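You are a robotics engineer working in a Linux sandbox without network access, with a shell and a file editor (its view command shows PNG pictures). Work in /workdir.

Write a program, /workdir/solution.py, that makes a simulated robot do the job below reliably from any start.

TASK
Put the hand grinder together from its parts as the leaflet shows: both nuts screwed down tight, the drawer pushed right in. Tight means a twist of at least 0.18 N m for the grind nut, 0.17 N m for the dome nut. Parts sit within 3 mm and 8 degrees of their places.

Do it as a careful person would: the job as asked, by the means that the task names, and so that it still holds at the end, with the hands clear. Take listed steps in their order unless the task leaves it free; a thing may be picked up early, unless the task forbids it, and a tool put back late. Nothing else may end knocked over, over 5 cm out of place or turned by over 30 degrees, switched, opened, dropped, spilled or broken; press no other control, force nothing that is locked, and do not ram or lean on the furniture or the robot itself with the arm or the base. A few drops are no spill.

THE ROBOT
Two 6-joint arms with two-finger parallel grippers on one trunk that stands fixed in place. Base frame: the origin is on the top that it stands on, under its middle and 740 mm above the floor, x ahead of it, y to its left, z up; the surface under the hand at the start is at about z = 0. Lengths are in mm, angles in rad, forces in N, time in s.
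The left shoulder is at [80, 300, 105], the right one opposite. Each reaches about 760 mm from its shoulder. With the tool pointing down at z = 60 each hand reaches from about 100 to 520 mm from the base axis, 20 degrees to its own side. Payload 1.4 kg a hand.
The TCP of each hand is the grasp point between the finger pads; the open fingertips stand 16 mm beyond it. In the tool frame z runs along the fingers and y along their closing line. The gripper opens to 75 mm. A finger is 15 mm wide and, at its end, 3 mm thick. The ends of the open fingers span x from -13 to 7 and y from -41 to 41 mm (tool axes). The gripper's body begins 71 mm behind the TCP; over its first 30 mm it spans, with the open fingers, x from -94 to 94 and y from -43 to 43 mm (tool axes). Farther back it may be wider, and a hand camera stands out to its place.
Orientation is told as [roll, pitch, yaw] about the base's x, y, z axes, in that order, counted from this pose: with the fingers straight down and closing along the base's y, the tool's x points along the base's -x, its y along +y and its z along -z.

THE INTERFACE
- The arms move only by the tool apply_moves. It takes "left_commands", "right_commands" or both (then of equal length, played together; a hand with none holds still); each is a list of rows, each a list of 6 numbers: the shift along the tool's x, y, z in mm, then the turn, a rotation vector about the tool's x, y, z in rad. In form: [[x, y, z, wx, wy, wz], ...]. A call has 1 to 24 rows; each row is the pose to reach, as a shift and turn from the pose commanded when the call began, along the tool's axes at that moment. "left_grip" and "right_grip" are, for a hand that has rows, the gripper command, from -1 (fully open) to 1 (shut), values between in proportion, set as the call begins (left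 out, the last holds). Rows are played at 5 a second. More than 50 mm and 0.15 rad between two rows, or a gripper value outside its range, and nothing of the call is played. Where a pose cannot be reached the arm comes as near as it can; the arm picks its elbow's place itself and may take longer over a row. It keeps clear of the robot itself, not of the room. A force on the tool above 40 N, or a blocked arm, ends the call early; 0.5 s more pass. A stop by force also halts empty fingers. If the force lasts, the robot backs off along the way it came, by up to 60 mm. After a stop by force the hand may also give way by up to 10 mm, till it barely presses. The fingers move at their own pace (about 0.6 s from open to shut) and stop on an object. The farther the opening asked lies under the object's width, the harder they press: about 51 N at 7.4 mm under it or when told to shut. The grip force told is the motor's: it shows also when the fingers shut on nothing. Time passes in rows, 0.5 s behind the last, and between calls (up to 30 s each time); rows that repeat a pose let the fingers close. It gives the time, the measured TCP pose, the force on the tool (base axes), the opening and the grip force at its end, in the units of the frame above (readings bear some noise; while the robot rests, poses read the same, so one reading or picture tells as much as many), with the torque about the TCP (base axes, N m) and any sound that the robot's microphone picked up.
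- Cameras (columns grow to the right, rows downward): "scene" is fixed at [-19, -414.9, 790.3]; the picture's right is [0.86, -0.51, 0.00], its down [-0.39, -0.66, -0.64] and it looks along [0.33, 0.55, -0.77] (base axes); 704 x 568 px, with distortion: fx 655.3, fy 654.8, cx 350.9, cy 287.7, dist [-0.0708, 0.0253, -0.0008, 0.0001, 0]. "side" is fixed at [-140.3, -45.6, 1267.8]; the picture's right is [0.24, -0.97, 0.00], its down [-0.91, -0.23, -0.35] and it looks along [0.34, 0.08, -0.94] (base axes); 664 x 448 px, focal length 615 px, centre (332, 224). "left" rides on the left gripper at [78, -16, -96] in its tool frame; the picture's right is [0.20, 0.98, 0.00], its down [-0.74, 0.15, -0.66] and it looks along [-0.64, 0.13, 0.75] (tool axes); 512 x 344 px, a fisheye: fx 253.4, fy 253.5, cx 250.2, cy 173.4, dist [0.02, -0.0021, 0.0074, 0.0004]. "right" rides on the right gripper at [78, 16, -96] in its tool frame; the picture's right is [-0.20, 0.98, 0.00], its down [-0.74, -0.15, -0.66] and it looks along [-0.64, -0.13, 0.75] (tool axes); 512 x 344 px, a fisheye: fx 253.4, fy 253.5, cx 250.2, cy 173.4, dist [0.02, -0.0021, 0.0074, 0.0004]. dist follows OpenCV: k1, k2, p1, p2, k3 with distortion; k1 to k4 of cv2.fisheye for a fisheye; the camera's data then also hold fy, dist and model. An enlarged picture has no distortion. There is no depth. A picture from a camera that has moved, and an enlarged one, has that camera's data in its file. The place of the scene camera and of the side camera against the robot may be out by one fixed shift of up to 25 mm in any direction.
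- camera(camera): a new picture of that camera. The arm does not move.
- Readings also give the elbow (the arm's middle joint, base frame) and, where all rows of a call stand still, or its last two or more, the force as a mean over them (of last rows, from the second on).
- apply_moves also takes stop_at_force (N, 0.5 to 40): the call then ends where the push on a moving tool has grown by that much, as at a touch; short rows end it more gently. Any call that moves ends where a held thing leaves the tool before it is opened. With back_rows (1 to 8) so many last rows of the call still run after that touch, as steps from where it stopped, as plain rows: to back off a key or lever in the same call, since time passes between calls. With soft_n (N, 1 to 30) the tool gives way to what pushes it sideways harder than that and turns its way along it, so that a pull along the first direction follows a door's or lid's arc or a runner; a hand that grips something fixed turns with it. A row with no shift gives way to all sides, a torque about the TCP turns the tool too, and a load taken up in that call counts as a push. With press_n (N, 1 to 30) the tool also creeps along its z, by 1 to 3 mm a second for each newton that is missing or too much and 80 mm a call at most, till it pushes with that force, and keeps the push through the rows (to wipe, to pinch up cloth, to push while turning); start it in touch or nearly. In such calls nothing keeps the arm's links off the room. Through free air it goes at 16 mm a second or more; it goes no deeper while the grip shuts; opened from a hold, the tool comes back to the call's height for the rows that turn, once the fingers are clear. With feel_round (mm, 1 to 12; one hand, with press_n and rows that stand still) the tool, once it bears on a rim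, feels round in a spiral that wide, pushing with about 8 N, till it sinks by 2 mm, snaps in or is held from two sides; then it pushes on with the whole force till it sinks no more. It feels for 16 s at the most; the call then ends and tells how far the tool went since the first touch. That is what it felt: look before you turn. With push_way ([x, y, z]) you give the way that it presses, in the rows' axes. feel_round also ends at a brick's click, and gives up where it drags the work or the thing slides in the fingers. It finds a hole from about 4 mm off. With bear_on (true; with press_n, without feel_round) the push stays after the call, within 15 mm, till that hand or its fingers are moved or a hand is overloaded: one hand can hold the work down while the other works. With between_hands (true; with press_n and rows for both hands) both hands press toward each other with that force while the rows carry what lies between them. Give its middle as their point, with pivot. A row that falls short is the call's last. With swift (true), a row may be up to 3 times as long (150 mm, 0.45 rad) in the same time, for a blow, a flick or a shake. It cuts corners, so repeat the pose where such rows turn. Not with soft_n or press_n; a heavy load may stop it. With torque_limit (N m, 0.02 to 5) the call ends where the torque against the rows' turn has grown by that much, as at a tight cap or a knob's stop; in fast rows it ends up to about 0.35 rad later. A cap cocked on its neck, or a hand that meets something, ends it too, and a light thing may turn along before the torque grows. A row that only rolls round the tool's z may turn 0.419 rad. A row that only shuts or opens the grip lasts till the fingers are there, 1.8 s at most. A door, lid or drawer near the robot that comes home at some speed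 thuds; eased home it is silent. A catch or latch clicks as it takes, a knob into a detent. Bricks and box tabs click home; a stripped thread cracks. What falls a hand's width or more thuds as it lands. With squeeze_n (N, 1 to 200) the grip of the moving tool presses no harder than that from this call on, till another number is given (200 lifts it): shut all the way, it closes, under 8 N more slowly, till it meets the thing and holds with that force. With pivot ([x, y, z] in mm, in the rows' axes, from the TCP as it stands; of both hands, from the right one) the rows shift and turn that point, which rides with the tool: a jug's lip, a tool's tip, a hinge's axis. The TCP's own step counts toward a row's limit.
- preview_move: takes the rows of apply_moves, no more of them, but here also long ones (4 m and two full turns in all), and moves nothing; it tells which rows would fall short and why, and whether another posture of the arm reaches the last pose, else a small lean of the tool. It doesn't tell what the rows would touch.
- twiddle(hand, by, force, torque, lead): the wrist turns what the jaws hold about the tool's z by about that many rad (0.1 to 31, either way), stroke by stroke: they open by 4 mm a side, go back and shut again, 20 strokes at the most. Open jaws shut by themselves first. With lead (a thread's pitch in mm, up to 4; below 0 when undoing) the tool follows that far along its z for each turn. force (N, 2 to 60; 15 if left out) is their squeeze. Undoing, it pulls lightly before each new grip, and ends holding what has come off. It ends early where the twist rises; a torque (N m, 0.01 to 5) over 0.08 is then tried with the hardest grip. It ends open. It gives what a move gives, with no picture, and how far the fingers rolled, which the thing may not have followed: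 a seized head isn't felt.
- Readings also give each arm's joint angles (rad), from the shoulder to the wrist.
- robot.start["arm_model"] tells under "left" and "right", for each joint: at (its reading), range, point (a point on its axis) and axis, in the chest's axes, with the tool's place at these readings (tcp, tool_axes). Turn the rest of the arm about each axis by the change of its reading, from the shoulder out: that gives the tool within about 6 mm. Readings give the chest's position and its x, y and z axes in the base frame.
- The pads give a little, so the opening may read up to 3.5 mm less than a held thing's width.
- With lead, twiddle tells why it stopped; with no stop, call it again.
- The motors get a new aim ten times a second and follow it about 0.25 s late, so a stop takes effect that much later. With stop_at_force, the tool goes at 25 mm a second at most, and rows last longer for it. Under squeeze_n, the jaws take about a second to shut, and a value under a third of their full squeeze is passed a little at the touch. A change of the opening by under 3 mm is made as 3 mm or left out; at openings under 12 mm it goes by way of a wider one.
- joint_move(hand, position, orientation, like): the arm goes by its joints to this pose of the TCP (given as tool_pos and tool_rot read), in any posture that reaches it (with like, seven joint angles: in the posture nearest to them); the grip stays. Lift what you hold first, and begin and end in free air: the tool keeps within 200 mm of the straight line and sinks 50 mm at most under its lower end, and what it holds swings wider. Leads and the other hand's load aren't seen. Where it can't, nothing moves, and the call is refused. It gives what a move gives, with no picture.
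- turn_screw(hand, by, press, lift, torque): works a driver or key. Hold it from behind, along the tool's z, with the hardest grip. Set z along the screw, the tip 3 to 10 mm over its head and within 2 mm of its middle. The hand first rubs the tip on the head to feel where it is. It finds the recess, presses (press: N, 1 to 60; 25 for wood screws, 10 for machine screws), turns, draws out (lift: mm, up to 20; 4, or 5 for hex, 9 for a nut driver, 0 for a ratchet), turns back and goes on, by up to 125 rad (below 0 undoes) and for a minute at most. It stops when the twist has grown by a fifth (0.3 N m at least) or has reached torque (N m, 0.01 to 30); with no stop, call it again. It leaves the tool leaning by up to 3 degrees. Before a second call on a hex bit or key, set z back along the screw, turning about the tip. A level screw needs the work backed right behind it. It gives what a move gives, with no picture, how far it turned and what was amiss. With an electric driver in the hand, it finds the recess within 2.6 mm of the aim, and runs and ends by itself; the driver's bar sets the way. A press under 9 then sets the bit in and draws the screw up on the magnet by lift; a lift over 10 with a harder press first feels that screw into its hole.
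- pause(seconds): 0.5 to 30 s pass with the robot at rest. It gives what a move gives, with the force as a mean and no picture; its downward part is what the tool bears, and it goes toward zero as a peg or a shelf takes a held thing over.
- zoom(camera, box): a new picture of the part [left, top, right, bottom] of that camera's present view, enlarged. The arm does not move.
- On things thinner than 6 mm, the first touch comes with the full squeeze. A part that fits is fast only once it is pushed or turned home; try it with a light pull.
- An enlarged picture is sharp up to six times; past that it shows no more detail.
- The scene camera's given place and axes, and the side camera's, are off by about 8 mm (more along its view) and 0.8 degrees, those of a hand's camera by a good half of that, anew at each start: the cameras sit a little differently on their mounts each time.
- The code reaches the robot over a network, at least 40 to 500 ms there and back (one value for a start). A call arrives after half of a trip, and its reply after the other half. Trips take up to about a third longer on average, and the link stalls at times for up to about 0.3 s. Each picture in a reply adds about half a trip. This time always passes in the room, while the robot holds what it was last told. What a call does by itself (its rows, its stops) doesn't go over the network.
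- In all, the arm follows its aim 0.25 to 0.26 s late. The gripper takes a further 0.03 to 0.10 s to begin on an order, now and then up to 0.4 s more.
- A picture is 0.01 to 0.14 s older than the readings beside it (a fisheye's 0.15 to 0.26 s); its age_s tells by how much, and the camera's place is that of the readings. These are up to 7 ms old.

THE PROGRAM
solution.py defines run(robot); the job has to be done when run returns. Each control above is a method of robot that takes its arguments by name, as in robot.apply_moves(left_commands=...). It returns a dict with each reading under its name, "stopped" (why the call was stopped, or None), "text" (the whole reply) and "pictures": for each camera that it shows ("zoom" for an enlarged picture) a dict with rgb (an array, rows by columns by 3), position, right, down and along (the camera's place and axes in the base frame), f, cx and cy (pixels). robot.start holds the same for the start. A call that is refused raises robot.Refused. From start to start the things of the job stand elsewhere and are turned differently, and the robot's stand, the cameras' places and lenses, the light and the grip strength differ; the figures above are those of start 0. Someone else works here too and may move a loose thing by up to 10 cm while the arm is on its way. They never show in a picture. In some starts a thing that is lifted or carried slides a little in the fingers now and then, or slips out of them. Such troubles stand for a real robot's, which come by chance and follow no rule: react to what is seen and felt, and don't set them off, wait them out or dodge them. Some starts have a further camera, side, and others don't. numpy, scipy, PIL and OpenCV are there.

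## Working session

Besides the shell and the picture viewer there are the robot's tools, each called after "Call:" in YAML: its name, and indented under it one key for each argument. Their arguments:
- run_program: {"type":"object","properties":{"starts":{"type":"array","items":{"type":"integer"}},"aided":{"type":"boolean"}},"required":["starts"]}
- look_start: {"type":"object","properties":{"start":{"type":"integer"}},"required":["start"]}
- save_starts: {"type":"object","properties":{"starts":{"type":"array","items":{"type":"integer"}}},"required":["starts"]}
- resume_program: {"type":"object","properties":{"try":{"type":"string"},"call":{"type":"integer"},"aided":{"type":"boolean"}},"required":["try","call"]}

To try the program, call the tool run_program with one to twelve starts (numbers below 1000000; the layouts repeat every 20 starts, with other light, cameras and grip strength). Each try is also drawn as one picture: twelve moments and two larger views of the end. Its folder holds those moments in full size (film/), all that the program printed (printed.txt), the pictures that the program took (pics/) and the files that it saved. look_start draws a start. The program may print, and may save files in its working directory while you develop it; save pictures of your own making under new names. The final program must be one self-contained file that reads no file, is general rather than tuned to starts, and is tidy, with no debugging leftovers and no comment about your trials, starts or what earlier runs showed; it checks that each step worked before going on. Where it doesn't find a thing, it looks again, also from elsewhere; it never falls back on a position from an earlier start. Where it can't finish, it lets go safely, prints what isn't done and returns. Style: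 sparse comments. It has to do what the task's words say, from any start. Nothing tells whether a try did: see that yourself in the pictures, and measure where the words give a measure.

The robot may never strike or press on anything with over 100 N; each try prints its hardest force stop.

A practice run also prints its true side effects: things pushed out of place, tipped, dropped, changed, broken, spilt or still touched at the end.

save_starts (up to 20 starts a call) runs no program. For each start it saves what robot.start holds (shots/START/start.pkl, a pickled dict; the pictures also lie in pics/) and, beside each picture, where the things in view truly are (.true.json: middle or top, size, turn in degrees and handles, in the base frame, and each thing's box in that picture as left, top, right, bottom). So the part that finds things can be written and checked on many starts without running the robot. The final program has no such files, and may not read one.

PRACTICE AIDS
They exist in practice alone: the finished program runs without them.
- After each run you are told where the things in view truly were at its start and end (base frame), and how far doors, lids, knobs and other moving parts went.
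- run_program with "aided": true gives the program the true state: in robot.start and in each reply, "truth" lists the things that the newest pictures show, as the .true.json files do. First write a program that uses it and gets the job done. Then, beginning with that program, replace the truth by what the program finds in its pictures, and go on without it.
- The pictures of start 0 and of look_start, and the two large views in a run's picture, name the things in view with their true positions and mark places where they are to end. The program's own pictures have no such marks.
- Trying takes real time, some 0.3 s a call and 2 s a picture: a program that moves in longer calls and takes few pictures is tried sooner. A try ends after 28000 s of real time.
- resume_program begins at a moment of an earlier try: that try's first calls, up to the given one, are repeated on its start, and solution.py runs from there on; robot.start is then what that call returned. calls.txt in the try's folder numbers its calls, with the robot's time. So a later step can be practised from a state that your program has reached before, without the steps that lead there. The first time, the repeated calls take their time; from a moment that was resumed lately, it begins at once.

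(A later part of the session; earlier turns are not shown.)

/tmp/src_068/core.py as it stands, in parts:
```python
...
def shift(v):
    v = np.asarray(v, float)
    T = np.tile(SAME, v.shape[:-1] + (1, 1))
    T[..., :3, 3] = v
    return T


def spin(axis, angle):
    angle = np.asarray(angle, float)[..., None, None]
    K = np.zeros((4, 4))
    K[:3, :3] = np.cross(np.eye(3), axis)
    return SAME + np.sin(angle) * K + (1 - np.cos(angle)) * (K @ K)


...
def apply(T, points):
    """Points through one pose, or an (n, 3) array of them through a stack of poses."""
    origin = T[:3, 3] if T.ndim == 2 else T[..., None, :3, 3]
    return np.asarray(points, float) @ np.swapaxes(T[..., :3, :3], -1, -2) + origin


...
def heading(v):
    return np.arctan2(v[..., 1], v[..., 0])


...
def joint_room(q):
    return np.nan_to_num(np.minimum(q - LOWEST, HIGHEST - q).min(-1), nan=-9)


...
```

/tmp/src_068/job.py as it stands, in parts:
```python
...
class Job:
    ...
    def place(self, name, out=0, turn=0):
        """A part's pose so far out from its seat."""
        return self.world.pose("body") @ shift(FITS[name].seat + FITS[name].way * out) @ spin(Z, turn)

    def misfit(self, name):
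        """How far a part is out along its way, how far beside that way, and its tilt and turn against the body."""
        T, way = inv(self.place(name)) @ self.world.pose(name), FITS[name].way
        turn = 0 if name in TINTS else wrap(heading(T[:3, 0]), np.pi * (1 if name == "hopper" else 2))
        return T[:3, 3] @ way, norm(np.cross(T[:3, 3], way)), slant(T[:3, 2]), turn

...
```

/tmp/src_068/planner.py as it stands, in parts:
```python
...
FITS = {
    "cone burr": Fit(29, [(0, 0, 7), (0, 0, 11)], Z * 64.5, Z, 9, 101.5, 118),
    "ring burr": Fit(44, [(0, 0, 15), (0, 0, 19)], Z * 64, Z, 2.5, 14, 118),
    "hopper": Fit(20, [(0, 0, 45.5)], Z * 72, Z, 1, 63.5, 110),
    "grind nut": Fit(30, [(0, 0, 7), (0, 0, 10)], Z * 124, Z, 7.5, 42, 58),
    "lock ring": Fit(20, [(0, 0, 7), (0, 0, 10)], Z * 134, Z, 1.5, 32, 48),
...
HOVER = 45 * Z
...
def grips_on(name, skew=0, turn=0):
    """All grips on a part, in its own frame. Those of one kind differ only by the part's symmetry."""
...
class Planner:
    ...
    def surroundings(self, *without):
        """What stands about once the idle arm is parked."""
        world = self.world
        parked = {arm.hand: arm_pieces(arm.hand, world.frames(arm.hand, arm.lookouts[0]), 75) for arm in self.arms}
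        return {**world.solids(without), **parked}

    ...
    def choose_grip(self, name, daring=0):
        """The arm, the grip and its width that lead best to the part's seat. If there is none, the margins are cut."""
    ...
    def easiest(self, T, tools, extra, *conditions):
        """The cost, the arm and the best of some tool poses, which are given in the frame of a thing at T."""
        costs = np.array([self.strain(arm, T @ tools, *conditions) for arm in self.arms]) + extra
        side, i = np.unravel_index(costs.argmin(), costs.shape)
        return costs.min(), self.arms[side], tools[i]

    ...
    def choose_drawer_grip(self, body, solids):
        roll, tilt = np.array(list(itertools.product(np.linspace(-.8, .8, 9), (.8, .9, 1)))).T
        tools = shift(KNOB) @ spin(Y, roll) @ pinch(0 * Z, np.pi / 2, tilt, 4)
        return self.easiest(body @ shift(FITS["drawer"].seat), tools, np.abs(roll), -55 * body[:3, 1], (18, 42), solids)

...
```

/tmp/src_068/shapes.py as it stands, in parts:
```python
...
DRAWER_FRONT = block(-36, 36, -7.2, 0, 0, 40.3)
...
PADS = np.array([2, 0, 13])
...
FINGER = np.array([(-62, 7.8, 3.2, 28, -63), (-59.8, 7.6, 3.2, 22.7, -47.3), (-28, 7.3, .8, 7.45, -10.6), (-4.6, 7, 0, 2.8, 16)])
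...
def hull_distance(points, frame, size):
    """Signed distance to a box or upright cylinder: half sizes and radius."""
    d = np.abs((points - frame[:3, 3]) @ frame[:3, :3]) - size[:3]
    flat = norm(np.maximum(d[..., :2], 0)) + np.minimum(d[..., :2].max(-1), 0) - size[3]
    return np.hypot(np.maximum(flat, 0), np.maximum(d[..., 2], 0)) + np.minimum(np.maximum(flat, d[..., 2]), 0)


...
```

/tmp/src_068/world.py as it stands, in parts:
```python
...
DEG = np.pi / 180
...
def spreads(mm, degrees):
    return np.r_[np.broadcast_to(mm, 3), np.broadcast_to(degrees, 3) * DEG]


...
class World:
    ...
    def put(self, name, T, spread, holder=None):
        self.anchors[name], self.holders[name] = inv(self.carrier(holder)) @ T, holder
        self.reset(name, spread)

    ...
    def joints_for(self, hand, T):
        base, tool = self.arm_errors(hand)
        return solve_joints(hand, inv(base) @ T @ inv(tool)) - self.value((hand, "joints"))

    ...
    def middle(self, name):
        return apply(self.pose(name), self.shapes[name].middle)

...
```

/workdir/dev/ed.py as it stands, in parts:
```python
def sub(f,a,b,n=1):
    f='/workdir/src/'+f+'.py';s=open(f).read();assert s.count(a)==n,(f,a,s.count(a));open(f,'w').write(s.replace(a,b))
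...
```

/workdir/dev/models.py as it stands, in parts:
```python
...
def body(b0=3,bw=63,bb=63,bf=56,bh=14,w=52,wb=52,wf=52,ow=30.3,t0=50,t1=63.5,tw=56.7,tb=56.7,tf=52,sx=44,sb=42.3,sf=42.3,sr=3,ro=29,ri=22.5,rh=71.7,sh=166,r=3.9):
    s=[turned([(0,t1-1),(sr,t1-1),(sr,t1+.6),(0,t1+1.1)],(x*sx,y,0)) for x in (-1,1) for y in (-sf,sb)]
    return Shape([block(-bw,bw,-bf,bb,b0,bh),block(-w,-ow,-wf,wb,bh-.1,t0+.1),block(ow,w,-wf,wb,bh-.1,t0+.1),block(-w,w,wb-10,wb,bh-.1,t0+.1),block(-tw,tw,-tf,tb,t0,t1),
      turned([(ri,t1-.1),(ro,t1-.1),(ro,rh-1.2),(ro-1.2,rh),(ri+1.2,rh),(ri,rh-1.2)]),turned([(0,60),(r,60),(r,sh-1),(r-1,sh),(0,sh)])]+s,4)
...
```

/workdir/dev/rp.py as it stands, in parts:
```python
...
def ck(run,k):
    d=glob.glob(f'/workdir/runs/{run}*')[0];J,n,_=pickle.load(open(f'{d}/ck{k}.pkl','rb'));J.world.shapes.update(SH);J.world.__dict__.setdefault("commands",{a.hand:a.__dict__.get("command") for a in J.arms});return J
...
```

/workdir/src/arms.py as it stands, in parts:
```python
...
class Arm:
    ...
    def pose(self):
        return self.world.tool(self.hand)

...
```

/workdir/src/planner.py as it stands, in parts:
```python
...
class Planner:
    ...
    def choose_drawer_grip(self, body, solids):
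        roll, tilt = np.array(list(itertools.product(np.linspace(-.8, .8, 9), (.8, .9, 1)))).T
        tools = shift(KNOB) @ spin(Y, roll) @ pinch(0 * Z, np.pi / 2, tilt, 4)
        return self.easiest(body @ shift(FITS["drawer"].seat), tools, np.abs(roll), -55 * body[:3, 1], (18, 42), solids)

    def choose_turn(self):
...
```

```bash
cd /workdir; cat src/arms.py; grep -n "DRAWER_FRONT\|\"drawer\"" src/shapes.py; grep -n "FINGER\b" src/*.py | head; ls runs | grep 073; ls runs/073_start177 runs/060_start137 runs/060_start141 | head -80
```

```text
from world import *

# ---------------------------------------------------------------- moving an arm

LOOKOUTS = np.array([(.45, -.6, 1.7, 1.35, .85, -1.8), (-.63, -.27, 1.66, 1.45, -.2, 1.75),
                     (-.39, -.95, 2.06, 1.43, -.58, 1.64), (-.12, -.56, 1.62, 1.43, .72, -1.84)])
STIFFNESS = np.array([80, 80, 80, 6.7, 6.7, 6.7])  # N m per rad
SWEEP = np.array([350, 400, 400, 220, 170, 100])  # mm that the hand moves per rad
TIPS = 10


class Arm:
    daring, cornered = 0, False

    def __init__(self, world, hand):
        self.world, self.hand, self.setbacks, self.rng = world, hand, 0, np.random.default_rng(0)
        self.lookouts = LOOKOUTS * [SIDES[hand], 1, 1, 1, SIDES[hand], SIDES[hand]]
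        self.take_command()

    @property
    def pose(self):
        return self.world.tool(self.hand)

    @property
    def command(self):
        return self.world.commands[self.hand]

    @property
    def width(self):
        return self.world.widths[self.hand]

    @property
    def load(self):
        return next((name for name in self.world.anchors if self.world.holders[name] == self.hand), None)

    def take_command(self):
        """Rows count from the commanded pose, so make that pose known."""
        self.world.commands[self.hand] = read_tool(self.world.reply, self.hand)
        angles = Rotation.from_matrix((self.command @ DOWN)[:3, :3]).as_euler("xyz")
        with contextlib.suppress(self.world.robot.Refused):
            self.world.note(self.world.robot.joint_move(hand=self.hand, position=self.command[:3, 3].tolist(), orientation=angles.tolist()))

    def aim(self):
        return self.world.frames(self.hand, solve_joints(self.hand, self.command))[-1]

    def bearing(self, tools, force):
        """The postures to ask for, so that the soft joints reach these poses while the pads exert a force."""
        q = self.world.joints_for(self.hand, tools)
        *frames, tool = link_frames(self.hand, q)
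        pads = apply(tool, [PADS])[:, 0]
        levers = [np.cross(frame[:, :3, :3] @ axis, pads - frame[:, :3, 3]) for frame, axis in zip(frames, AXES)]
        return q + (levers @ force).T / 1000 / STIFFNESS

    def play(self, joints, opening=None, **options):
        """Run through postures, one a row. False if that was cut short."""
        if np.isnan(joints).any():
            raise Trouble(f"the {self.hand} arm cannot reach")
        poses = link_frames(self.hand, np.clip(joints, LOWEST + .005, HIGHEST - .005))[-1]
        if opening is not None:
            options[self.hand + "_grip"] = float(np.clip(1 - opening / 37.5, -1, 1))
        for i in range(0, len(poses), 24):
            options[self.hand + "_commands"] = [step_between(SAME, inv(self.command) @ T).tolist() for T in poses[i:i + 24]]
            reply = self.world.robot.apply_moves(**options)
            self.world.commands[self.hand] = poses[i:i + 24][-1]
            self.world.note(reply)
            if reply["stopped"] or "out of reach" in reply["text"]:
                say("stopped:", reply["stopped"] or reply["text"].split("out of reach")[1][:200])
            if "commanded pose is now the measured" in reply["text"]:
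                if "left the tool" in reply["text"] and self.load:
                    self.world.forget(self.load)
                    raise Trouble(f"a part slipped out of the {self.hand} hand")
                return False
            if reply["stopped"] or "out of reach" in reply["text"]:
                self.take_command()
                self.setbacks, self.cornered = self.setbacks + 1, "would meet" in reply["text"]
                raise Trouble(f"the {self.hand} arm fell short")
        return True

    def follow(self, joints, pace=40, hold=0, wait=0, swing=.125, **options):
        """Run along a finely sampled path, by pace mm and swing rad a row at most, with still rows before and after."""
        joints = np.vstack([solve_joints(self.hand, self.command), joints])
        T = link_frames(self.hand, joints)[-1]
        turn = np.arccos(np.clip(((T[1:, :3, :3] * T[:-1, :3, :3]).sum((1, 2)) - 1) / 2, -1, 1))
        rows = np.r_[0, np.cumsum(np.maximum(norm(np.diff(T[:, :3, 3], axis=0)) / pace, turn / swing) + 1e-9)]
        if np.isnan(rows).any():
            raise Trouble(f"the {self.hand} arm cannot reach")
        marks = np.r_[[0] * wait, np.linspace(0, rows[-1], int(rows[-1]) + 2)[1:], [rows[-1]] * hold]
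        return self.play(np.array([np.interp(marks, rows, column) for column in joints.T]).T, **options)

    def glide(self, T, pace=15, **options):
        """Go straight to a pose."""
        start = self.aim()
        step = step_between(start, T)
        line = np.array([nudge(start, start[:3, 3], step * t) for t in np.linspace(0, 1, 9)[1:]])
        return self.follow(self.world.joints_for(self.hand, line), pace, **options)

    def move(self, by, **options):
        return self.glide(shift(by) @ self.aim(), **options)

    def grip(self, opening, rows=4, **options):
        return self.follow(solve_joints(self.hand, self.command), hold=rows, opening=opening, **options)

    def settle(self, T, within=(.8, .8, 1), tries=5):
        """Work the tool onto a pose against the joints' friction."""
        for _ in range(tries):
            miss, aim = step_between(self.pose, T), self.aim()
            if (np.abs(miss[:3]) < within).all() and norm(miss[3:]) < DEG:
                return
            lead = step_between(T, aim) + .7 * miss
            if not self.glide(nudge(T, T[:3, 3], np.clip(lead, -spreads(9, 3), spreads(9, 3))), pace=3, hold=1):
                return

    def gaps(self, q, width, solids=None, touch=(), laden=False):
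        """The free space round the arm in each posture. The fingertips may come close to what is in `touch`."""
        world, balls = self.world, hand_balls(self.hand, width)
        balls[:, 3] += .05 * np.clip(8 - balls[:, 2], 0, 100)
        shy = .3 * np.clip(-10 - balls[:, 2], 0, 55)
        frames = world.frames(self.hand, q)
        foot, shoulder, elbow, wrist = (frame[:, :3, 3] for frame in frames[:4])
        points = apply(frames[-1], balls[:-2, :3])
        own = np.min([rod_distance(points, *rod) for rod in ((foot, shoulder), (shoulder, elbow), (elbow, wrist))], 0)
        gaps = (own - balls[:-2, 3] - 56).min(1)
        if laden and self.load:
            outline = apply(inv(self.pose) @ world.pose(self.load), world.shapes[self.load].start)
            outline = outline[np.unique(np.floor(outline / 12), axis=0, return_index=True)[1]]
            balls = np.vstack([balls, np.c_[outline, np.full(len(outline), 2)]])
        forearm = elbow[:, None] + (wrist - elbow)[:, None] * np.linspace(0, 1, 5)[:, None]
        points, radii = np.hstack([apply(frames[-1], balls[:, :3]), forearm]), np.r_[balls[:, 3], [55] * 5]
        near = np.where(np.arange(len(radii)) < TIPS, 8, 1)
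        shy = np.pad(shy, (0, len(radii) - len(shy)))
        gaps = np.minimum(gaps, ((points[..., 2] - radii) * (near if touch else 1)).min(1))
        for name, pieces in (solids or world.solids([self.load])).items():
            for piece in pieces * (name != self.hand):
                close = hull_distance(frames[-1][:, :3, 3], *piece.hull) < (600 if name in (*SIDES, "trunk") else 230)
                height = piece.hull[0][2, 3]
                berth = (name in SIDES) * ((32 if height > 260 else 6) + 4 * min(self.setbacks, 4)) + shy * (piece.touchy and height > 140)
                free = (hull_distance(points[close], *piece.hull) - radii - berth) * (near if name in touch else 1)
                gaps[close] = np.minimum(gaps[close], free.min(1, initial=999))
        return gaps + self.daring

    def way_out(self, q, width, steps):
        """Postures that lead from a tight spot to where there is more room."""
        path = [q]
        for _ in range(steps):
            moves = np.vstack([0 * q, 14 * unit(self.rng.normal(size=(100, 6))) / SWEEP])
            options = np.clip(path[-1] + moves, LOWEST + .04, HIGHEST - .04)
            path.append(options[np.minimum(self.gaps(options, width, laden=True), 45).argmax()])

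    def detour(self, start, goal, width, widening):
        """A clear path in joint space, as short as random tries find it; None if they find none."""
        ends = self.gaps(np.array([start, goal]), width, laden=True)
        detours = [[], [self.lookouts[0]]]
        for _ in range(150):
            rise = self.rng.normal(0, [.2, .3, .25, .25, .2, .3]) * self.rng.uniform(.2, 1.3) - [0, .15, 0, 0, 0, 0]
            detours += [[start + (goal - start) * self.rng.uniform() + rise], [start + rise, goal + rise]]
        paths = [np.array([start, *np.clip(np.reshape(vias, (-1, 6)), LOWEST + .04, HIGHEST - .04), goal]) for vias in detours]
        legs = [norm(np.diff(path, axis=0) * SWEEP) for path in paths]
        for i in np.argsort([leg.sum() + 20 * len(leg) for leg in legs]):
            done = np.r_[0, np.cumsum(legs[i])]
            marks = np.linspace(0, done[-1], int(done[-1] / 12) + 2)
            q = np.array([np.interp(marks, done, column) for column in paths[i].T]).T
            need = np.minimum(np.minimum(ends[0] - 2 + widening * marks, ends[1] - 2 + widening * marks[::-1]), 22)
            if not np.isnan(solve_joints(self.hand, link_frames(self.hand, q)[-1])).any():
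                if all((self.gaps(q[k], width, laden=True) > need[k]).all() for k in (slice(2, None, 5), slice(None))):
                    return q
        return None

    def route(self, goal, width):
        for steps, widening in ((0, .08), (5, .08), (14, .08), (14, .01), (4, .02)):
            out, back = (self.way_out(q, width, steps) for q in (solve_joints(self.hand, self.command), goal))
            between = self.detour(out[-1], back[-1], width, widening)
            if between is not None:
                return np.vstack([out, between, back[::-1]])
        raise Trouble(f"no clear way for the {self.hand} arm")

    def travel(self, goal, opening=None):
        """Go to a pose or a posture round whatever is in the way."""
        q = goal if goal.ndim == 1 else self.world.joints_for(self.hand, goal)
        if joint_room(q) < 0:
            raise Trouble(f"the {self.hand} arm cannot reach")
        if norm(q - self.world.joints[self.hand]) > .03 or opening is not None:
            if self.cornered:
                self.withdraw(self.rng.normal([.45, .2 * SIDES[self.hand], .3], .1 * min(self.setbacks, 4)))
                self.cornered = False
            path = self.route(q, max(self.width, opening or 0))
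            if not self.follow(path, 30 if self.load else 42, hold=1, opening=opening):
                raise Trouble(f"the {self.hand} arm was stopped on its way")

    def park(self, lookout=0):
        self.travel(self.lookouts[lookout], None if self.load or self.width > 72 else 75)

    def withdraw(self, bias=0 * X):
        """Go a short way straight to where there is most room, by preference along the bias."""
        ways = np.array([80 * spin(Z, a)[:3, 0] + Z * rise for a in np.arange(12) * np.pi / 6 for rise in (10, 40)])
        line = shift(ways[:, None] * np.linspace(.2, 1, 5)[:, None]) @ self.aim()
        q = self.world.joints_for(self.hand, line.reshape(-1, 4, 4))
        gaps = np.where(joint_room(q) > 0, self.gaps(np.nan_to_num(q), self.width, laden=True), -999).reshape(-1, 5)
        if gaps[:, 0].max() < 60:
            say("withdraw", self.hand, ways[(gaps.sum(1) + ways @ bias).argmax()], gaps[(gaps.sum(1) + ways @ bias).argmax()])
            self.move(ways[(gaps.sum(1) + ways @ bias).argmax()])

    def rise(self):
        """Go straight up till there is room."""
        q = self.world.joints_for(self.hand, shift(Z * np.arange(0, 140, 10)[:, None]) @ self.aim())
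        q = q[np.cumprod(joint_room(q) > .02) > 0]
        if len(q):
            self.move(Z * 10 * np.minimum(self.gaps(q, self.width, laden=True), 20).argmax())
115:DRAWER_FRONT = block(-36, 36, -7.2, 0, 0, 40.3)
131:    "drawer": [
133:        block(-29.1, 29.1, 0, 88.4, 0, 4), DRAWER_FRONT,
src/planner.py:48:        edges = [(np.interp(z, FINGER[:, 4], x), 0, z) for x in FINGER.T[:2] for z in range(-59, 17, 3)]
src/shapes.py:144:FINGER = np.array([(-62, 7.8, 3.2, 28, -63), (-59.8, 7.6, 3.2, 22.7, -47.3), (-28, 7.3, .8, 7.45, -10.6), (-4.6, 7, 0, 2.8, 16)])
src/shapes.py:147:def finger_pieces(width, sections=FINGER):
src/shapes.py:165:        x0, x1, inner, outer = (np.interp(z, FINGER[:, 4], column) for column in FINGER.T[:4])
src/world.py:290:        self.shapes["fingers"] = shape = Shape(finger_pieces(self.widths[hand], FINGER[1:]))
073_start173
073_start174
073_start175
073_start176
073_start177
073_start178
073_start179
073_start180
073_start181
073_start182
073_start183
073_start184
runs/060_start137:
calls.txt
ck0.pkl
ck1.pkl
ck10.pkl
ck11.pkl
ck12.pkl
ck13.pkl
ck14.pkl
ck15.pkl
ck16.pkl
ck2.pkl
ck3.pkl
ck4.pkl
ck5.pkl
ck6.pkl
ck7.pkl
ck8.pkl
ck9.pkl
film
film.png
log.txt
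moves.pkl
pics
printed.txt
solution.py
tr

runs/060_start141:
calls.txt
ck0.pkl
ck1.pkl
ck10.pkl
ck11.pkl
ck12.pkl
ck13.pkl
ck14.pkl
ck15.pkl
ck16.pkl
ck2.pkl
ck3.pkl
ck4.pkl
ck5.pkl
ck6.pkl
ck7.pkl
ck8.pkl
ck9.pkl
film
film.png
log.txt
moves.pkl
pics
printed.txt
solution.py
tr

runs/073_start177:
calls.txt
film
film.png
pics
printed.txt
solution.py
```

```bash
cd /workdir; tail -40 runs/073_start177/calls.txt | cut -c1-260; tail -14 runs/073_start177/printed.txt; echo; tail -32 runs/073_start181/calls.txt | cut -c1-200;  tail -14 runs/073_start181/printed.txt; ls runs/073_start177/pics | tail -12; ls -t runs/073_start181/pics | head
```

```text
547 1171.0 s apply_moves
548 1172.1 s apply_moves
549 1173.2 s apply_moves
550 1175.8 s apply_moves
551 1176.8 s apply_moves
552 1178.6 s apply_moves
553 1180.9 s apply_moves
554 1186.4 s apply_moves
555 1186.6 s zoom
556 1188.9 s apply_moves
557 1189.1 s zoom
558 1190.7 s apply_moves
559 1191.8 s apply_moves
560 1194.7 s apply_moves
561 1195.6 s apply_moves
562 1197.5 s apply_moves
563 1199.8 s apply_moves
564 1204.9 s apply_moves
565 1205.1 s zoom
566 1207.4 s apply_moves
567 1207.6 s zoom
568 1209.2 s apply_moves
569 1210.3 s apply_moves
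570 1211.4 s apply_moves
571 1214.3 s apply_moves
572 1215.2 s apply_moves
573 1217.1 s apply_moves
574 1219.4 s apply_moves
575 1224.8 s apply_moves
576 1225.0 s zoom
577 1227.3 s apply_moves
578 1227.5 s zoom
579 1229.1 s apply_moves
580 1230.4 s apply_moves
581 1231.5 s apply_moves
582 1234.4 s apply_moves
583 1235.3 s apply_moves
584 1237.2 s apply_moves
585 1239.5 s apply_moves
586 1244.4 s apply_moves
Done: the crank lined up
Done: the dome nut tightened
Done: the crank checked
Trying again: the drawer is not where it was
Trying again: the drawer was not gripped
Trying again: the drawer was not gripped
Trying again: the drawer was not gripped
Trying again: the drawer was not gripped
Trying again: the drawer was not gripped
Trying again: the drawer was not gripped
Trying again: the drawer was not gripped
Trying again: the drawer was not gripped
Trying again: the drawer was not gripped
Stopped, as it did not work in several tries. Not done: the drawer fitted; the drawer pushed in; the crank checked again

530 1100.7 s apply_moves
531 1101.7 s apply_moves
532 1102.6 s apply_moves
533 1103.6 s apply_moves
534 1103.7 s zoom
535 1104.6 s zoom
536 1105.8 s apply_moves
537 1106.8 s apply_moves
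538 1107.8 s apply_moves
539 1108.7 s apply_moves
540 1109.7 s apply_moves
541 1111.5 s apply_moves
542 1113.2 s apply_moves
543 1114.4 s apply_moves
544 1116.2 s apply_moves
545 1117.4 s apply_moves
546 1117.4 s zoom
547 1117.7 s zoom
548 1117.9 s zoom
549 1118.1 s zoom
550 1121.0 s apply_moves
551 1121.8 s apply_moves
552 1122.6 s apply_moves
553 1123.5 s apply_moves
554 1124.3 s apply_moves
555 1125.1 s apply_moves
556 1126.0 s apply_moves
557 1126.8 s apply_moves
558 1127.6 s apply_moves
559 1128.4 s apply_moves
560 1133.8 s apply_moves
561 1135.4 s apply_moves
Done: the dome nut tightened
Done: the crank checked
Done: the drawer fitted
Trying again: the right arm cannot reach
Trying again: the right arm cannot reach
Trying again: the right arm cannot reach
Trying again: the right arm cannot reach
Trying again: the right arm cannot reach
Trying again: the right arm cannot reach
Trying again: the right arm cannot reach
Trying again: the right arm cannot reach
Trying again: the right arm cannot reach
Trying again: the right arm cannot reach
Stopped, as it did not work in several tries. Not done: the drawer pushed in; the crank checked again
608_zoom.json
608_zoom.png
610_zoom.json
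610_zoom.png
618_zoom.json
618_zoom.png
620_zoom.json
620_zoom.png
630_zoom.json
630_zoom.png
632_zoom.json
632_zoom.png
000_left.json
000_left.png
000_right.json
000_right.png
000_scene.json
000_scene.png
000_side.json
000_side.png
003_scene.json
003_scene.png
```

```bash
cd /workdir/dev; cat > t70.py <<'E'
from rp import *
import planner
J=ck('060_start141',15);W=J.world;P=J.planner
print(W.pose('body')[:3,3],heading(W.pose('body')[:3,0])/DEG,J.misfit('drawer'))
B=W.pose('body').copy()
for dx,dy,da in [(0,0,0),(8,0,0),(-8,0,0),(0,8,0),(0,-8,0),(0,0,4),(0,0,-4),(-15,0,0),(0,-15,0),(-15,-15,0)]:
    W.anchors['body']=shift((dx,dy,0))@B@spin(Z,da*DEG)
    W.put('body',shift((dx,dy,0))@B@spin(Z,da*DEG),spreads(1,1))
    c,arm,tool=P.choose_drawer_grip(W.pose('body'),P.surroundings('drawer'))
    print(dx,dy,da,round(c,2),arm.hand,[np.round(joint_room(W.joints_for(arm.hand,shift(h*Z)@J.place('drawer',o)@tool)),2) for o,h in((47,45),(55,45),(47,25),(47,0),(0,0))])
E
timeout 100 python3 t70.py
cat > t71.py <<'E'
from rp import *
J=ck('060_start137',14);W=J.world;P=J.planner
print(W.pose('body')[:3,3],heading(W.pose('body')[:3,0])/DEG,W.middle('drawer'),heading(W.pose('drawer')[:3,0])/DEG)
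B=W.pose('body')[:3,3]
T=spin(Z,-61*DEG);m=np.r_[B[:2]+(17,-134),W.middle('drawer')[2]]
T=shift(m-apply(T,W.shapes['drawer'].middle))@T
W.put('drawer',T,spreads(1,1))
for k in range(6):
    arm,g,w=P.choose_grip('drawer')
    print(arm.hand,arm.daring,np.round(apply(g,PADS),1),np.round(g[:3,2],2),np.round(g[:3,1],2))
    P.failures.append((arm.hand,T@g))
E
timeout 200 python3 t71.py; sed -n 108,183p ../src/shapes.py
```

```text
[395.6  165.1   10.01] 23.696099386918174 (np.float64(46.545090831207034), np.float64(1.5315235955476856), np.float64(0.00390901615384928), np.float64(6.57782777375715e-05))
0 0 0 0.68 right [np.float64(0.46), np.float64(0.44), np.float64(0.54), np.float64(0.63), np.float64(0.71)]
8 0 0 0.69 right [np.float64(0.42), np.float64(0.4), np.float64(0.5), np.float64(0.6), np.float64(0.65)]
-8 0 0 0.64 right [np.float64(-0.0), np.float64(-0.02), np.float64(0.13), np.float64(0.25), np.float64(0.31)]
0 8 0 0.68 right [np.float64(0.46), np.float64(0.44), np.float64(0.54), np.float64(0.64), np.float64(0.67)]
0 -8 0 0.69 right [np.float64(0.46), np.float64(0.44), np.float64(0.54), np.float64(0.63), np.float64(0.72)]
0 0 4 0.7 right [np.float64(0.29), np.float64(0.27), np.float64(0.38), np.float64(0.48), np.float64(0.56)]
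0 0 -4 0.43 right [np.float64(0.19), np.float64(0.18), np.float64(0.29), np.float64(0.39), np.float64(0.44)]
-15 0 0 0.5 right [np.float64(0.08), np.float64(0.06), np.float64(0.19), np.float64(0.3), np.float64(0.38)]
0 -15 0 0.69 right [np.float64(0.45), np.float64(0.43), np.float64(0.53), np.float64(0.62), np.float64(0.72)]
-15 -15 0 0.51 right [np.float64(0.09), np.float64(0.07), np.float64(0.19), np.float64(0.3), np.float64(0.39)]
[370.37  -1.93   9.98] -81.7753436201526 [ 430.13 -160.32   30.12] -81.64640960259429
grip drawer right 2.04 1.37 2.04 phi 50.0 tilt 50.0 58.2
right 4 [-0.7 35.2 23.1] [-0.22  0.74 -0.64] [-0.97 -0.17  0.15]
grip drawer right 3.59 2.87 3.59 phi 50.0 tilt 50.0 58.2
right 4 [-0.7 35.2 23.1] [-0.22  0.74 -0.64] [-0.97 -0.17  0.15]
grip drawer right 4.83 3.8 4.83 phi 50.0 tilt 50.0 58.2
right 4 [ 0. 33. 25.] [-0.13  0.76 -0.64] [-0.99 -0.17  0.  ]
grip drawer right 6.35 5.52 6.35 phi 50.0 tilt 50.0 58.2
right 4 [-0.7 35.2 23.1] [-0.22  0.74 -0.64] [-0.97 -0.17  0.15]
grip drawer right 7.58 6.45 7.58 phi 50.0 tilt 50.0 58.2
right 4 [ 0. 33. 25.] [-0.13  0.76 -0.64] [-0.99 -0.17  0.  ]
grip drawer right 9.11 8.16 9.11 phi 50.0 tilt 50.0 58.2
right 4 [-0.7 35.2 23.1] [-0.22  0.74 -0.64] [-0.97 -0.17  0.15]
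BOARD = np.array([250, 140, 10])
BODY = [
    block(-63, 63, -56, 63, 3, 14), block(-52, -30.3, -52, 52, 13.9, 50.1), block(30.3, 52, -52, 52, 13.9, 50.1),
    block(-52, 52, 42, 52, 13.9, 50.1), block(-56.7, 56.7, -52, 56.7, 50, 63.5), block(-40, 40, -40, 40, 0, 4),
    Turned([(22.5, 63.4), (29, 63.4), (29, 70.5), (27.8, 71.7), (23.7, 71.7), (22.5, 70.5)]),
    Turned([(0, 60), (3.9, 60), (3.9, SHAFT_TOP - 1), (2.9, SHAFT_TOP), (0, SHAFT_TOP)]),
    *(Turned([(0, 62.5), (3, 62.5), (3, 64.1), (0, 64.6)], shift((x, y, 0))) for x in (-44, 44) for y in (-42.3, 42.3))]
DRAWER_FRONT = block(-36, 36, -7.2, 0, 0, 40.3)
PIECES = {
    "body": BODY,
    "cone burr": [Turned([(5.27, 0), (14.2, 0), (14.4, 10.2), (9.1, 22), (5.27, 22), (4.27, 21), (4.27, 1)])],
    "ring burr": [tube(15.1, 21.75, 0, 20, 1.2, 1.1)],
    "hopper": [
        Turned([(23.7, 0), (28.3, 0), (28.3, 12.1), (32.1, 15.5), (43.6, 37.8), (43.6, 38.2), (40.5, 38.2), (23.7, 15.5)]),
        block(-40, 40, -4.83, 4.83, 32.45, 36.65), tube(5.3, 10, 30.6, 52, .7, .9)],
    "grind nut": [tube(4.27, 14.8, 0, 10, .85, .85)],
    "lock ring": [tube(4.33, 10, 0, 10)],
    "crank": [
        tube(4.07, 11.4, 0, 11.8, .6), block(9, 91.5, -5.8, 5.8, .57, 3.3),
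        Turned([(0, 3), (5, 3), (6.8, 12), (11.56, 21.7), (11.9, 28.5), (10.8, 32.1), (5, 35.5), (0, 36)], shift(X * 84))],
    "dome nut": [Turned([
        (5, 0), (11.1, 0), (11.85, .8), (11.85, 12.3),
        *((11.2 * np.cos(a), 11.7 + 8.3 * np.sin(a)) for a in np.linspace(0, np.pi / 2, 8)), (0, 13), (4.2, 13), (4.2, .8)])],
    "drawer": [
        block(-29.1, -25.6, 0, 88.4, 0, 32.9), block(25.6, 29.1, 0, 88.4, 0, 32.9), block(-29.1, 29.1, 84.9, 88.4, 0, 32.9),
        block(-29.1, 29.1, 0, 88.4, 0, 4), DRAWER_FRONT,
        Turned([(0, 0), (4, 0), (4, 11.8), (8.7, 12.9), (8.7, 19.9), (7.7, 21), (0, 21)], shift((0, -7.2, 21.5)) @ spin(X, np.pi / 2))],
    "board": [block(-BOARD[0], BOARD[0], -BOARD[1], BOARD[1], 0, BOARD[2])],
    "leaflet": [block(-210, 210, 0, 3, 0, 297, spin(X, -.47))],
}
PIECES["crank"][-1].touchy = True  # on the shaft, a brush against its knob turns the crank
PARTS = list(PIECES)[:-2]
TRUNK = Turned([(0, 0), (55, 0), (55, 60), (30, 60), (30, 500), (0, 500)])
TURRET = Turned([(0, 0), (46, 0), (46, 140), (0, 140)])
PADS = np.array([2, 0, 13])
# a finger's cross-sections: x0, x1, inner and outer face beyond the opening, z
FINGER = np.array([(-62, 7.8, 3.2, 28, -63), (-59.8, 7.6, 3.2, 22.7, -47.3), (-28, 7.3, .8, 7.45, -10.6), (-4.6, 7, 0, 2.8, 16)])


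def finger_pieces(width, sections=FINGER):
    return [Loft([(x0, x1, *sorted(side * (width / 2 + np.array(faces))), z) for x0, x1, *faces, z in sections]) for side in (-1, 1)]


def arm_pieces(hand, frames, width):
    tool, aside = frames[6], -16 * SIDES[hand]
    return [piece.moved(tool) for piece in finger_pieces(width)] + [
        block(-94, 15, -60, 60, -101, -70, tool), block(-80, -8, -38, 38, -166, -100, tool),
        block(-38, 38, -45, 45, -74, 38, frames[4]), block(-35, 35, -38, 38, -245, 35, frames[3]),
        block(-35, 100, -45, 45, -290, -200, frames[3]), block(-42, 42, -42, 42, -300, 0, frames[2]),
        TURRET.moved(frames[0]), block(-38, 38, -102, 102, 0, 12, frames[0]),
        block(15, 100, aside - 22, aside + 22, -120, -78, tool)]


def hand_balls(hand, width):
    """Rows of x, y, z, radius that cover the hand, the fingers first."""
    balls = []
    for z, count in ((14.6, 2), (6, 3), (-10, 3), (-29, 3), (-47, 3), (-60, 3)):
        x0, x1, inner, outer = (np.interp(z, FINGER[:, 4], column) for column in FINGER.T[:4])
        r = (outer - inner) / 2
        balls += [(x, side * (width / 2 + inner + r), z, r) for x in np.linspace(x0 + r, x1 - r, count) for side in (-1, 1)]
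    balls += [(x, y, -88, 19) for x in (-77, -52, -27, -2) for y in (-42, -14, 14, 42)]
    balls += [(x, -.2 * x * SIDES[hand], -100, r) for x, r in ((25, 16), (50, 16), (80, 26))]
    return np.array(balls + [(-44, 0, -130, 42), (-44, 0, -166, 42)])


def hull_distance(points, frame, size):
    """Signed distance to a box or upright cylinder: half sizes and radius."""
    d = np.abs((points - frame[:3, 3]) @ frame[:3, :3]) - size[:3]
    flat = norm(np.maximum(d[..., :2], 0)) + np.minimum(d[..., :2].max(-1), 0) - size[3]
    return np.hypot(np.maximum(flat, 0), np.maximum(d[..., 2], 0)) + np.minimum(np.maximum(flat, d[..., 2]), 0)


def rod_distance(points, a, b):
    along = (b - a)[..., None, :]
    p = points - a[..., None, :]
    return norm(p - along * np.clip((p * along).sum(-1) / (along**2).sum(-1), 0, 1)[..., None])
```

View /workdir/runs/073_start177/pics/632_zoom.png

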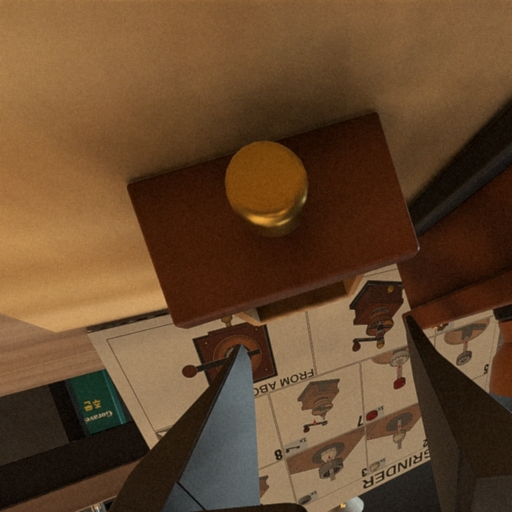

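View /workdir/runs/073_start181/film.png

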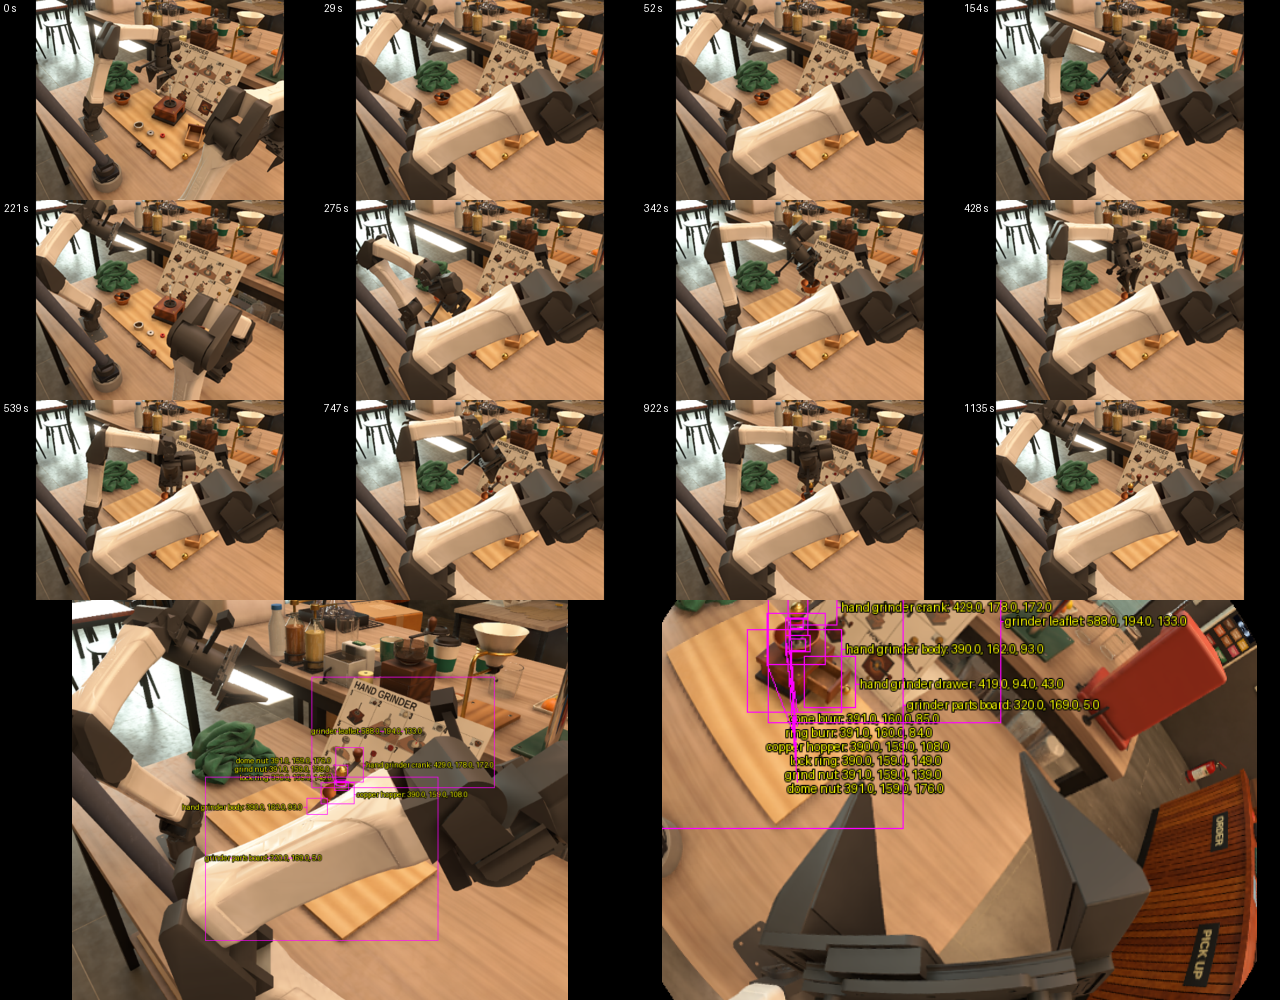

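```bash
cd /workdir; PYTHONPATH=dev python3 - <<'E'
from ed import *
sub('planner',"""        edges = [(np.interp(z, FINGER[:, 4], x), 0, z) for x in FINGER.T[:2] for z in range(-59, 17, 3)]
""","""        edges = [(np.interp(z, FINGER[:, 4], x), y, z) for x in FINGER.T[:2] for y in (-33, 33) for z in range(-59, 17, 3)]
""")
sub('planner',"""        return self.easiest(body @ shift(FITS["drawer"].seat), tools, np.abs(roll), -55 * body[:3, 1], (18, 42), solids)
""","""        home, way = body @ shift(FITS["drawer"].seat), -55 * body[:3, 1]
        room = np.array([joint_room(self.world.joints_for(arm.hand, shift(HOVER + way) @ home @ tools)) for arm in self.arms])
        return self.easiest(home, tools, np.abs(roll) + np.where(room > .08, 0, np.inf), way, (18, 42), solids)
""")
E
cd dev; timeout 100 python3 t70.py; timeout 200 python3 t71.py
cat > t72.py <<'E'
from rp import *
edges = [(np.interp(z, FINGER[:, 4], x), y, z) for x in FINGER.T[:2] for y in (-33, 33) for z in range(-59, 17, 3)]
for sk,tu in ((0,0),(0,.17),(.15,0),(.15,.17),(.15,-.17)):
    g=grips_on('drawer',sk,tu);d=hull_distance(apply(g.poses, edges), *DRAWER_FRONT.hull).min(1)
    print(sk,tu);print(np.round(d.reshape(4,11,2)[:,:,0]).astype(int))
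E
python3 t72.py; grep -n "def joint_room" -A4 ../src/core.py
```

```text
[395.6  165.1   10.01] 23.696099386918174 (np.float64(46.545090831207034), np.float64(1.5315235955476856), np.float64(0.00390901615384928), np.float64(6.57782777375715e-05))
0 0 0 0.68 right [np.float64(0.46), np.float64(0.44), np.float64(0.54), np.float64(0.63), np.float64(0.71)]
8 0 0 0.69 right [np.float64(0.42), np.float64(0.4), np.float64(0.5), np.float64(0.6), np.float64(0.65)]
-8 0 0 0.68 right [np.float64(0.49), np.float64(0.48), np.float64(0.57), np.float64(0.66), np.float64(0.75)]
0 8 0 0.68 right [np.float64(0.46), np.float64(0.44), np.float64(0.54), np.float64(0.64), np.float64(0.67)]
0 -8 0 0.69 right [np.float64(0.46), np.float64(0.44), np.float64(0.54), np.float64(0.63), np.float64(0.72)]
0 0 4 0.7 right [np.float64(0.29), np.float64(0.27), np.float64(0.38), np.float64(0.48), np.float64(0.56)]
0 0 -4 0.43 right [np.float64(0.19), np.float64(0.18), np.float64(0.29), np.float64(0.39), np.float64(0.44)]
-15 0 0 0.68 right [np.float64(0.52), np.float64(0.5), np.float64(0.6), np.float64(0.69), np.float64(0.77)]
0 -15 0 0.69 right [np.float64(0.45), np.float64(0.43), np.float64(0.53), np.float64(0.62), np.float64(0.72)]
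-15 -15 0 0.69 right [np.float64(0.51), np.float64(0.49), np.float64(0.59), np.float64(0.68), np.float64(0.77)]
[370.37  -1.93   9.98] -81.7753436201526 [ 430.13 -160.32   30.12] -81.64640960259429
grip drawer right 2.04 1.37 2.04 phi 50.0 tilt 50.0 58.2
right 4 [-0.7 35.2 23.1] [-0.22  0.74 -0.64] [-0.97 -0.17  0.15]
grip drawer right 3.59 2.87 3.59 phi 50.0 tilt 50.0 58.2
right 4 [-0.7 35.2 23.1] [-0.22  0.74 -0.64] [-0.97 -0.17  0.15]
grip drawer right 5.15 4.37 5.15 phi 50.0 tilt 50.0 58.2
right 4 [-0.7 35.2 23.1] [-0.22  0.74 -0.64] [-0.97 -0.17  0.15]
grip drawer right 6.7 5.87 6.7 phi 50.0 tilt 50.0 58.2
right 4 [-0.7 35.2 23.1] [-0.22  0.74 -0.64] [-0.97 -0.17  0.15]
grip drawer right 8.25 7.37 8.25 phi 50.0 tilt 50.0 58.2
right 4 [-0.7 35.2 23.1] [-0.22  0.74 -0.64] [-0.97 -0.17  0.15]
grip drawer right 9.8 8.87 9.8 phi 50.0 tilt 50.0 58.2
right 4 [-0.7 35.2 23.1] [-0.22  0.74 -0.64] [-0.97 -0.17  0.15]
0 0
[[27 27 27 28 28 25 20 16 10  4 -1]
 [25 26 26 27 28 25 20 16 10  4 -1]
 [42 42 42 43 43 39 35 29 21 14  5]
 [40 41 41 42 43 39 35 29 21 14  5]]
0 0.17
[[22 22 22 22 22 19 15 11  6  1 -3]
 [20 20 21 22 22 19 15 11  6  1 -3]
 [37 37 37 37 37 34 29 24 18 10  3]
 [35 35 36 37 37 34 29 24 18 10  3]]
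0.15 0
[[27 27 27 28 28 24 19 13  7  0 -1]
 [25 26 26 27 28 24 19 13  7  0 -1]
 [42 42 42 43 43 38 33 26 18 10  1]
 [40 41 41 42 43 38 33 26 18 10  1]]
0.15 0.17
[[22 22 22 22 22 20 18 14 10  5  0]
 [20 20 21 21 22 20 18 14 10  5  0]
 [37 37 37 37 37 35 32 27 21 14  7]
 [35 35 36 36 37 35 32 27 21 14  7]]
0.15 -0.17
[[22 22 22 22 22 18 13  8  2 -1 -4]
 [20 20 21 22 22 18 13  8  2 -1 -4]
 [37 37 37 37 37 32 27 21 14  6 -1]
 [35 35 36 37 37 32 27 21 14  6 -1]]
126:def joint_room(q):
127-    return np.nan_to_num(np.minimum(q - LOWEST, HIGHEST - q).min(-1), nan=-9)
128-
129-
130-def read_tool(reply, hand):
```

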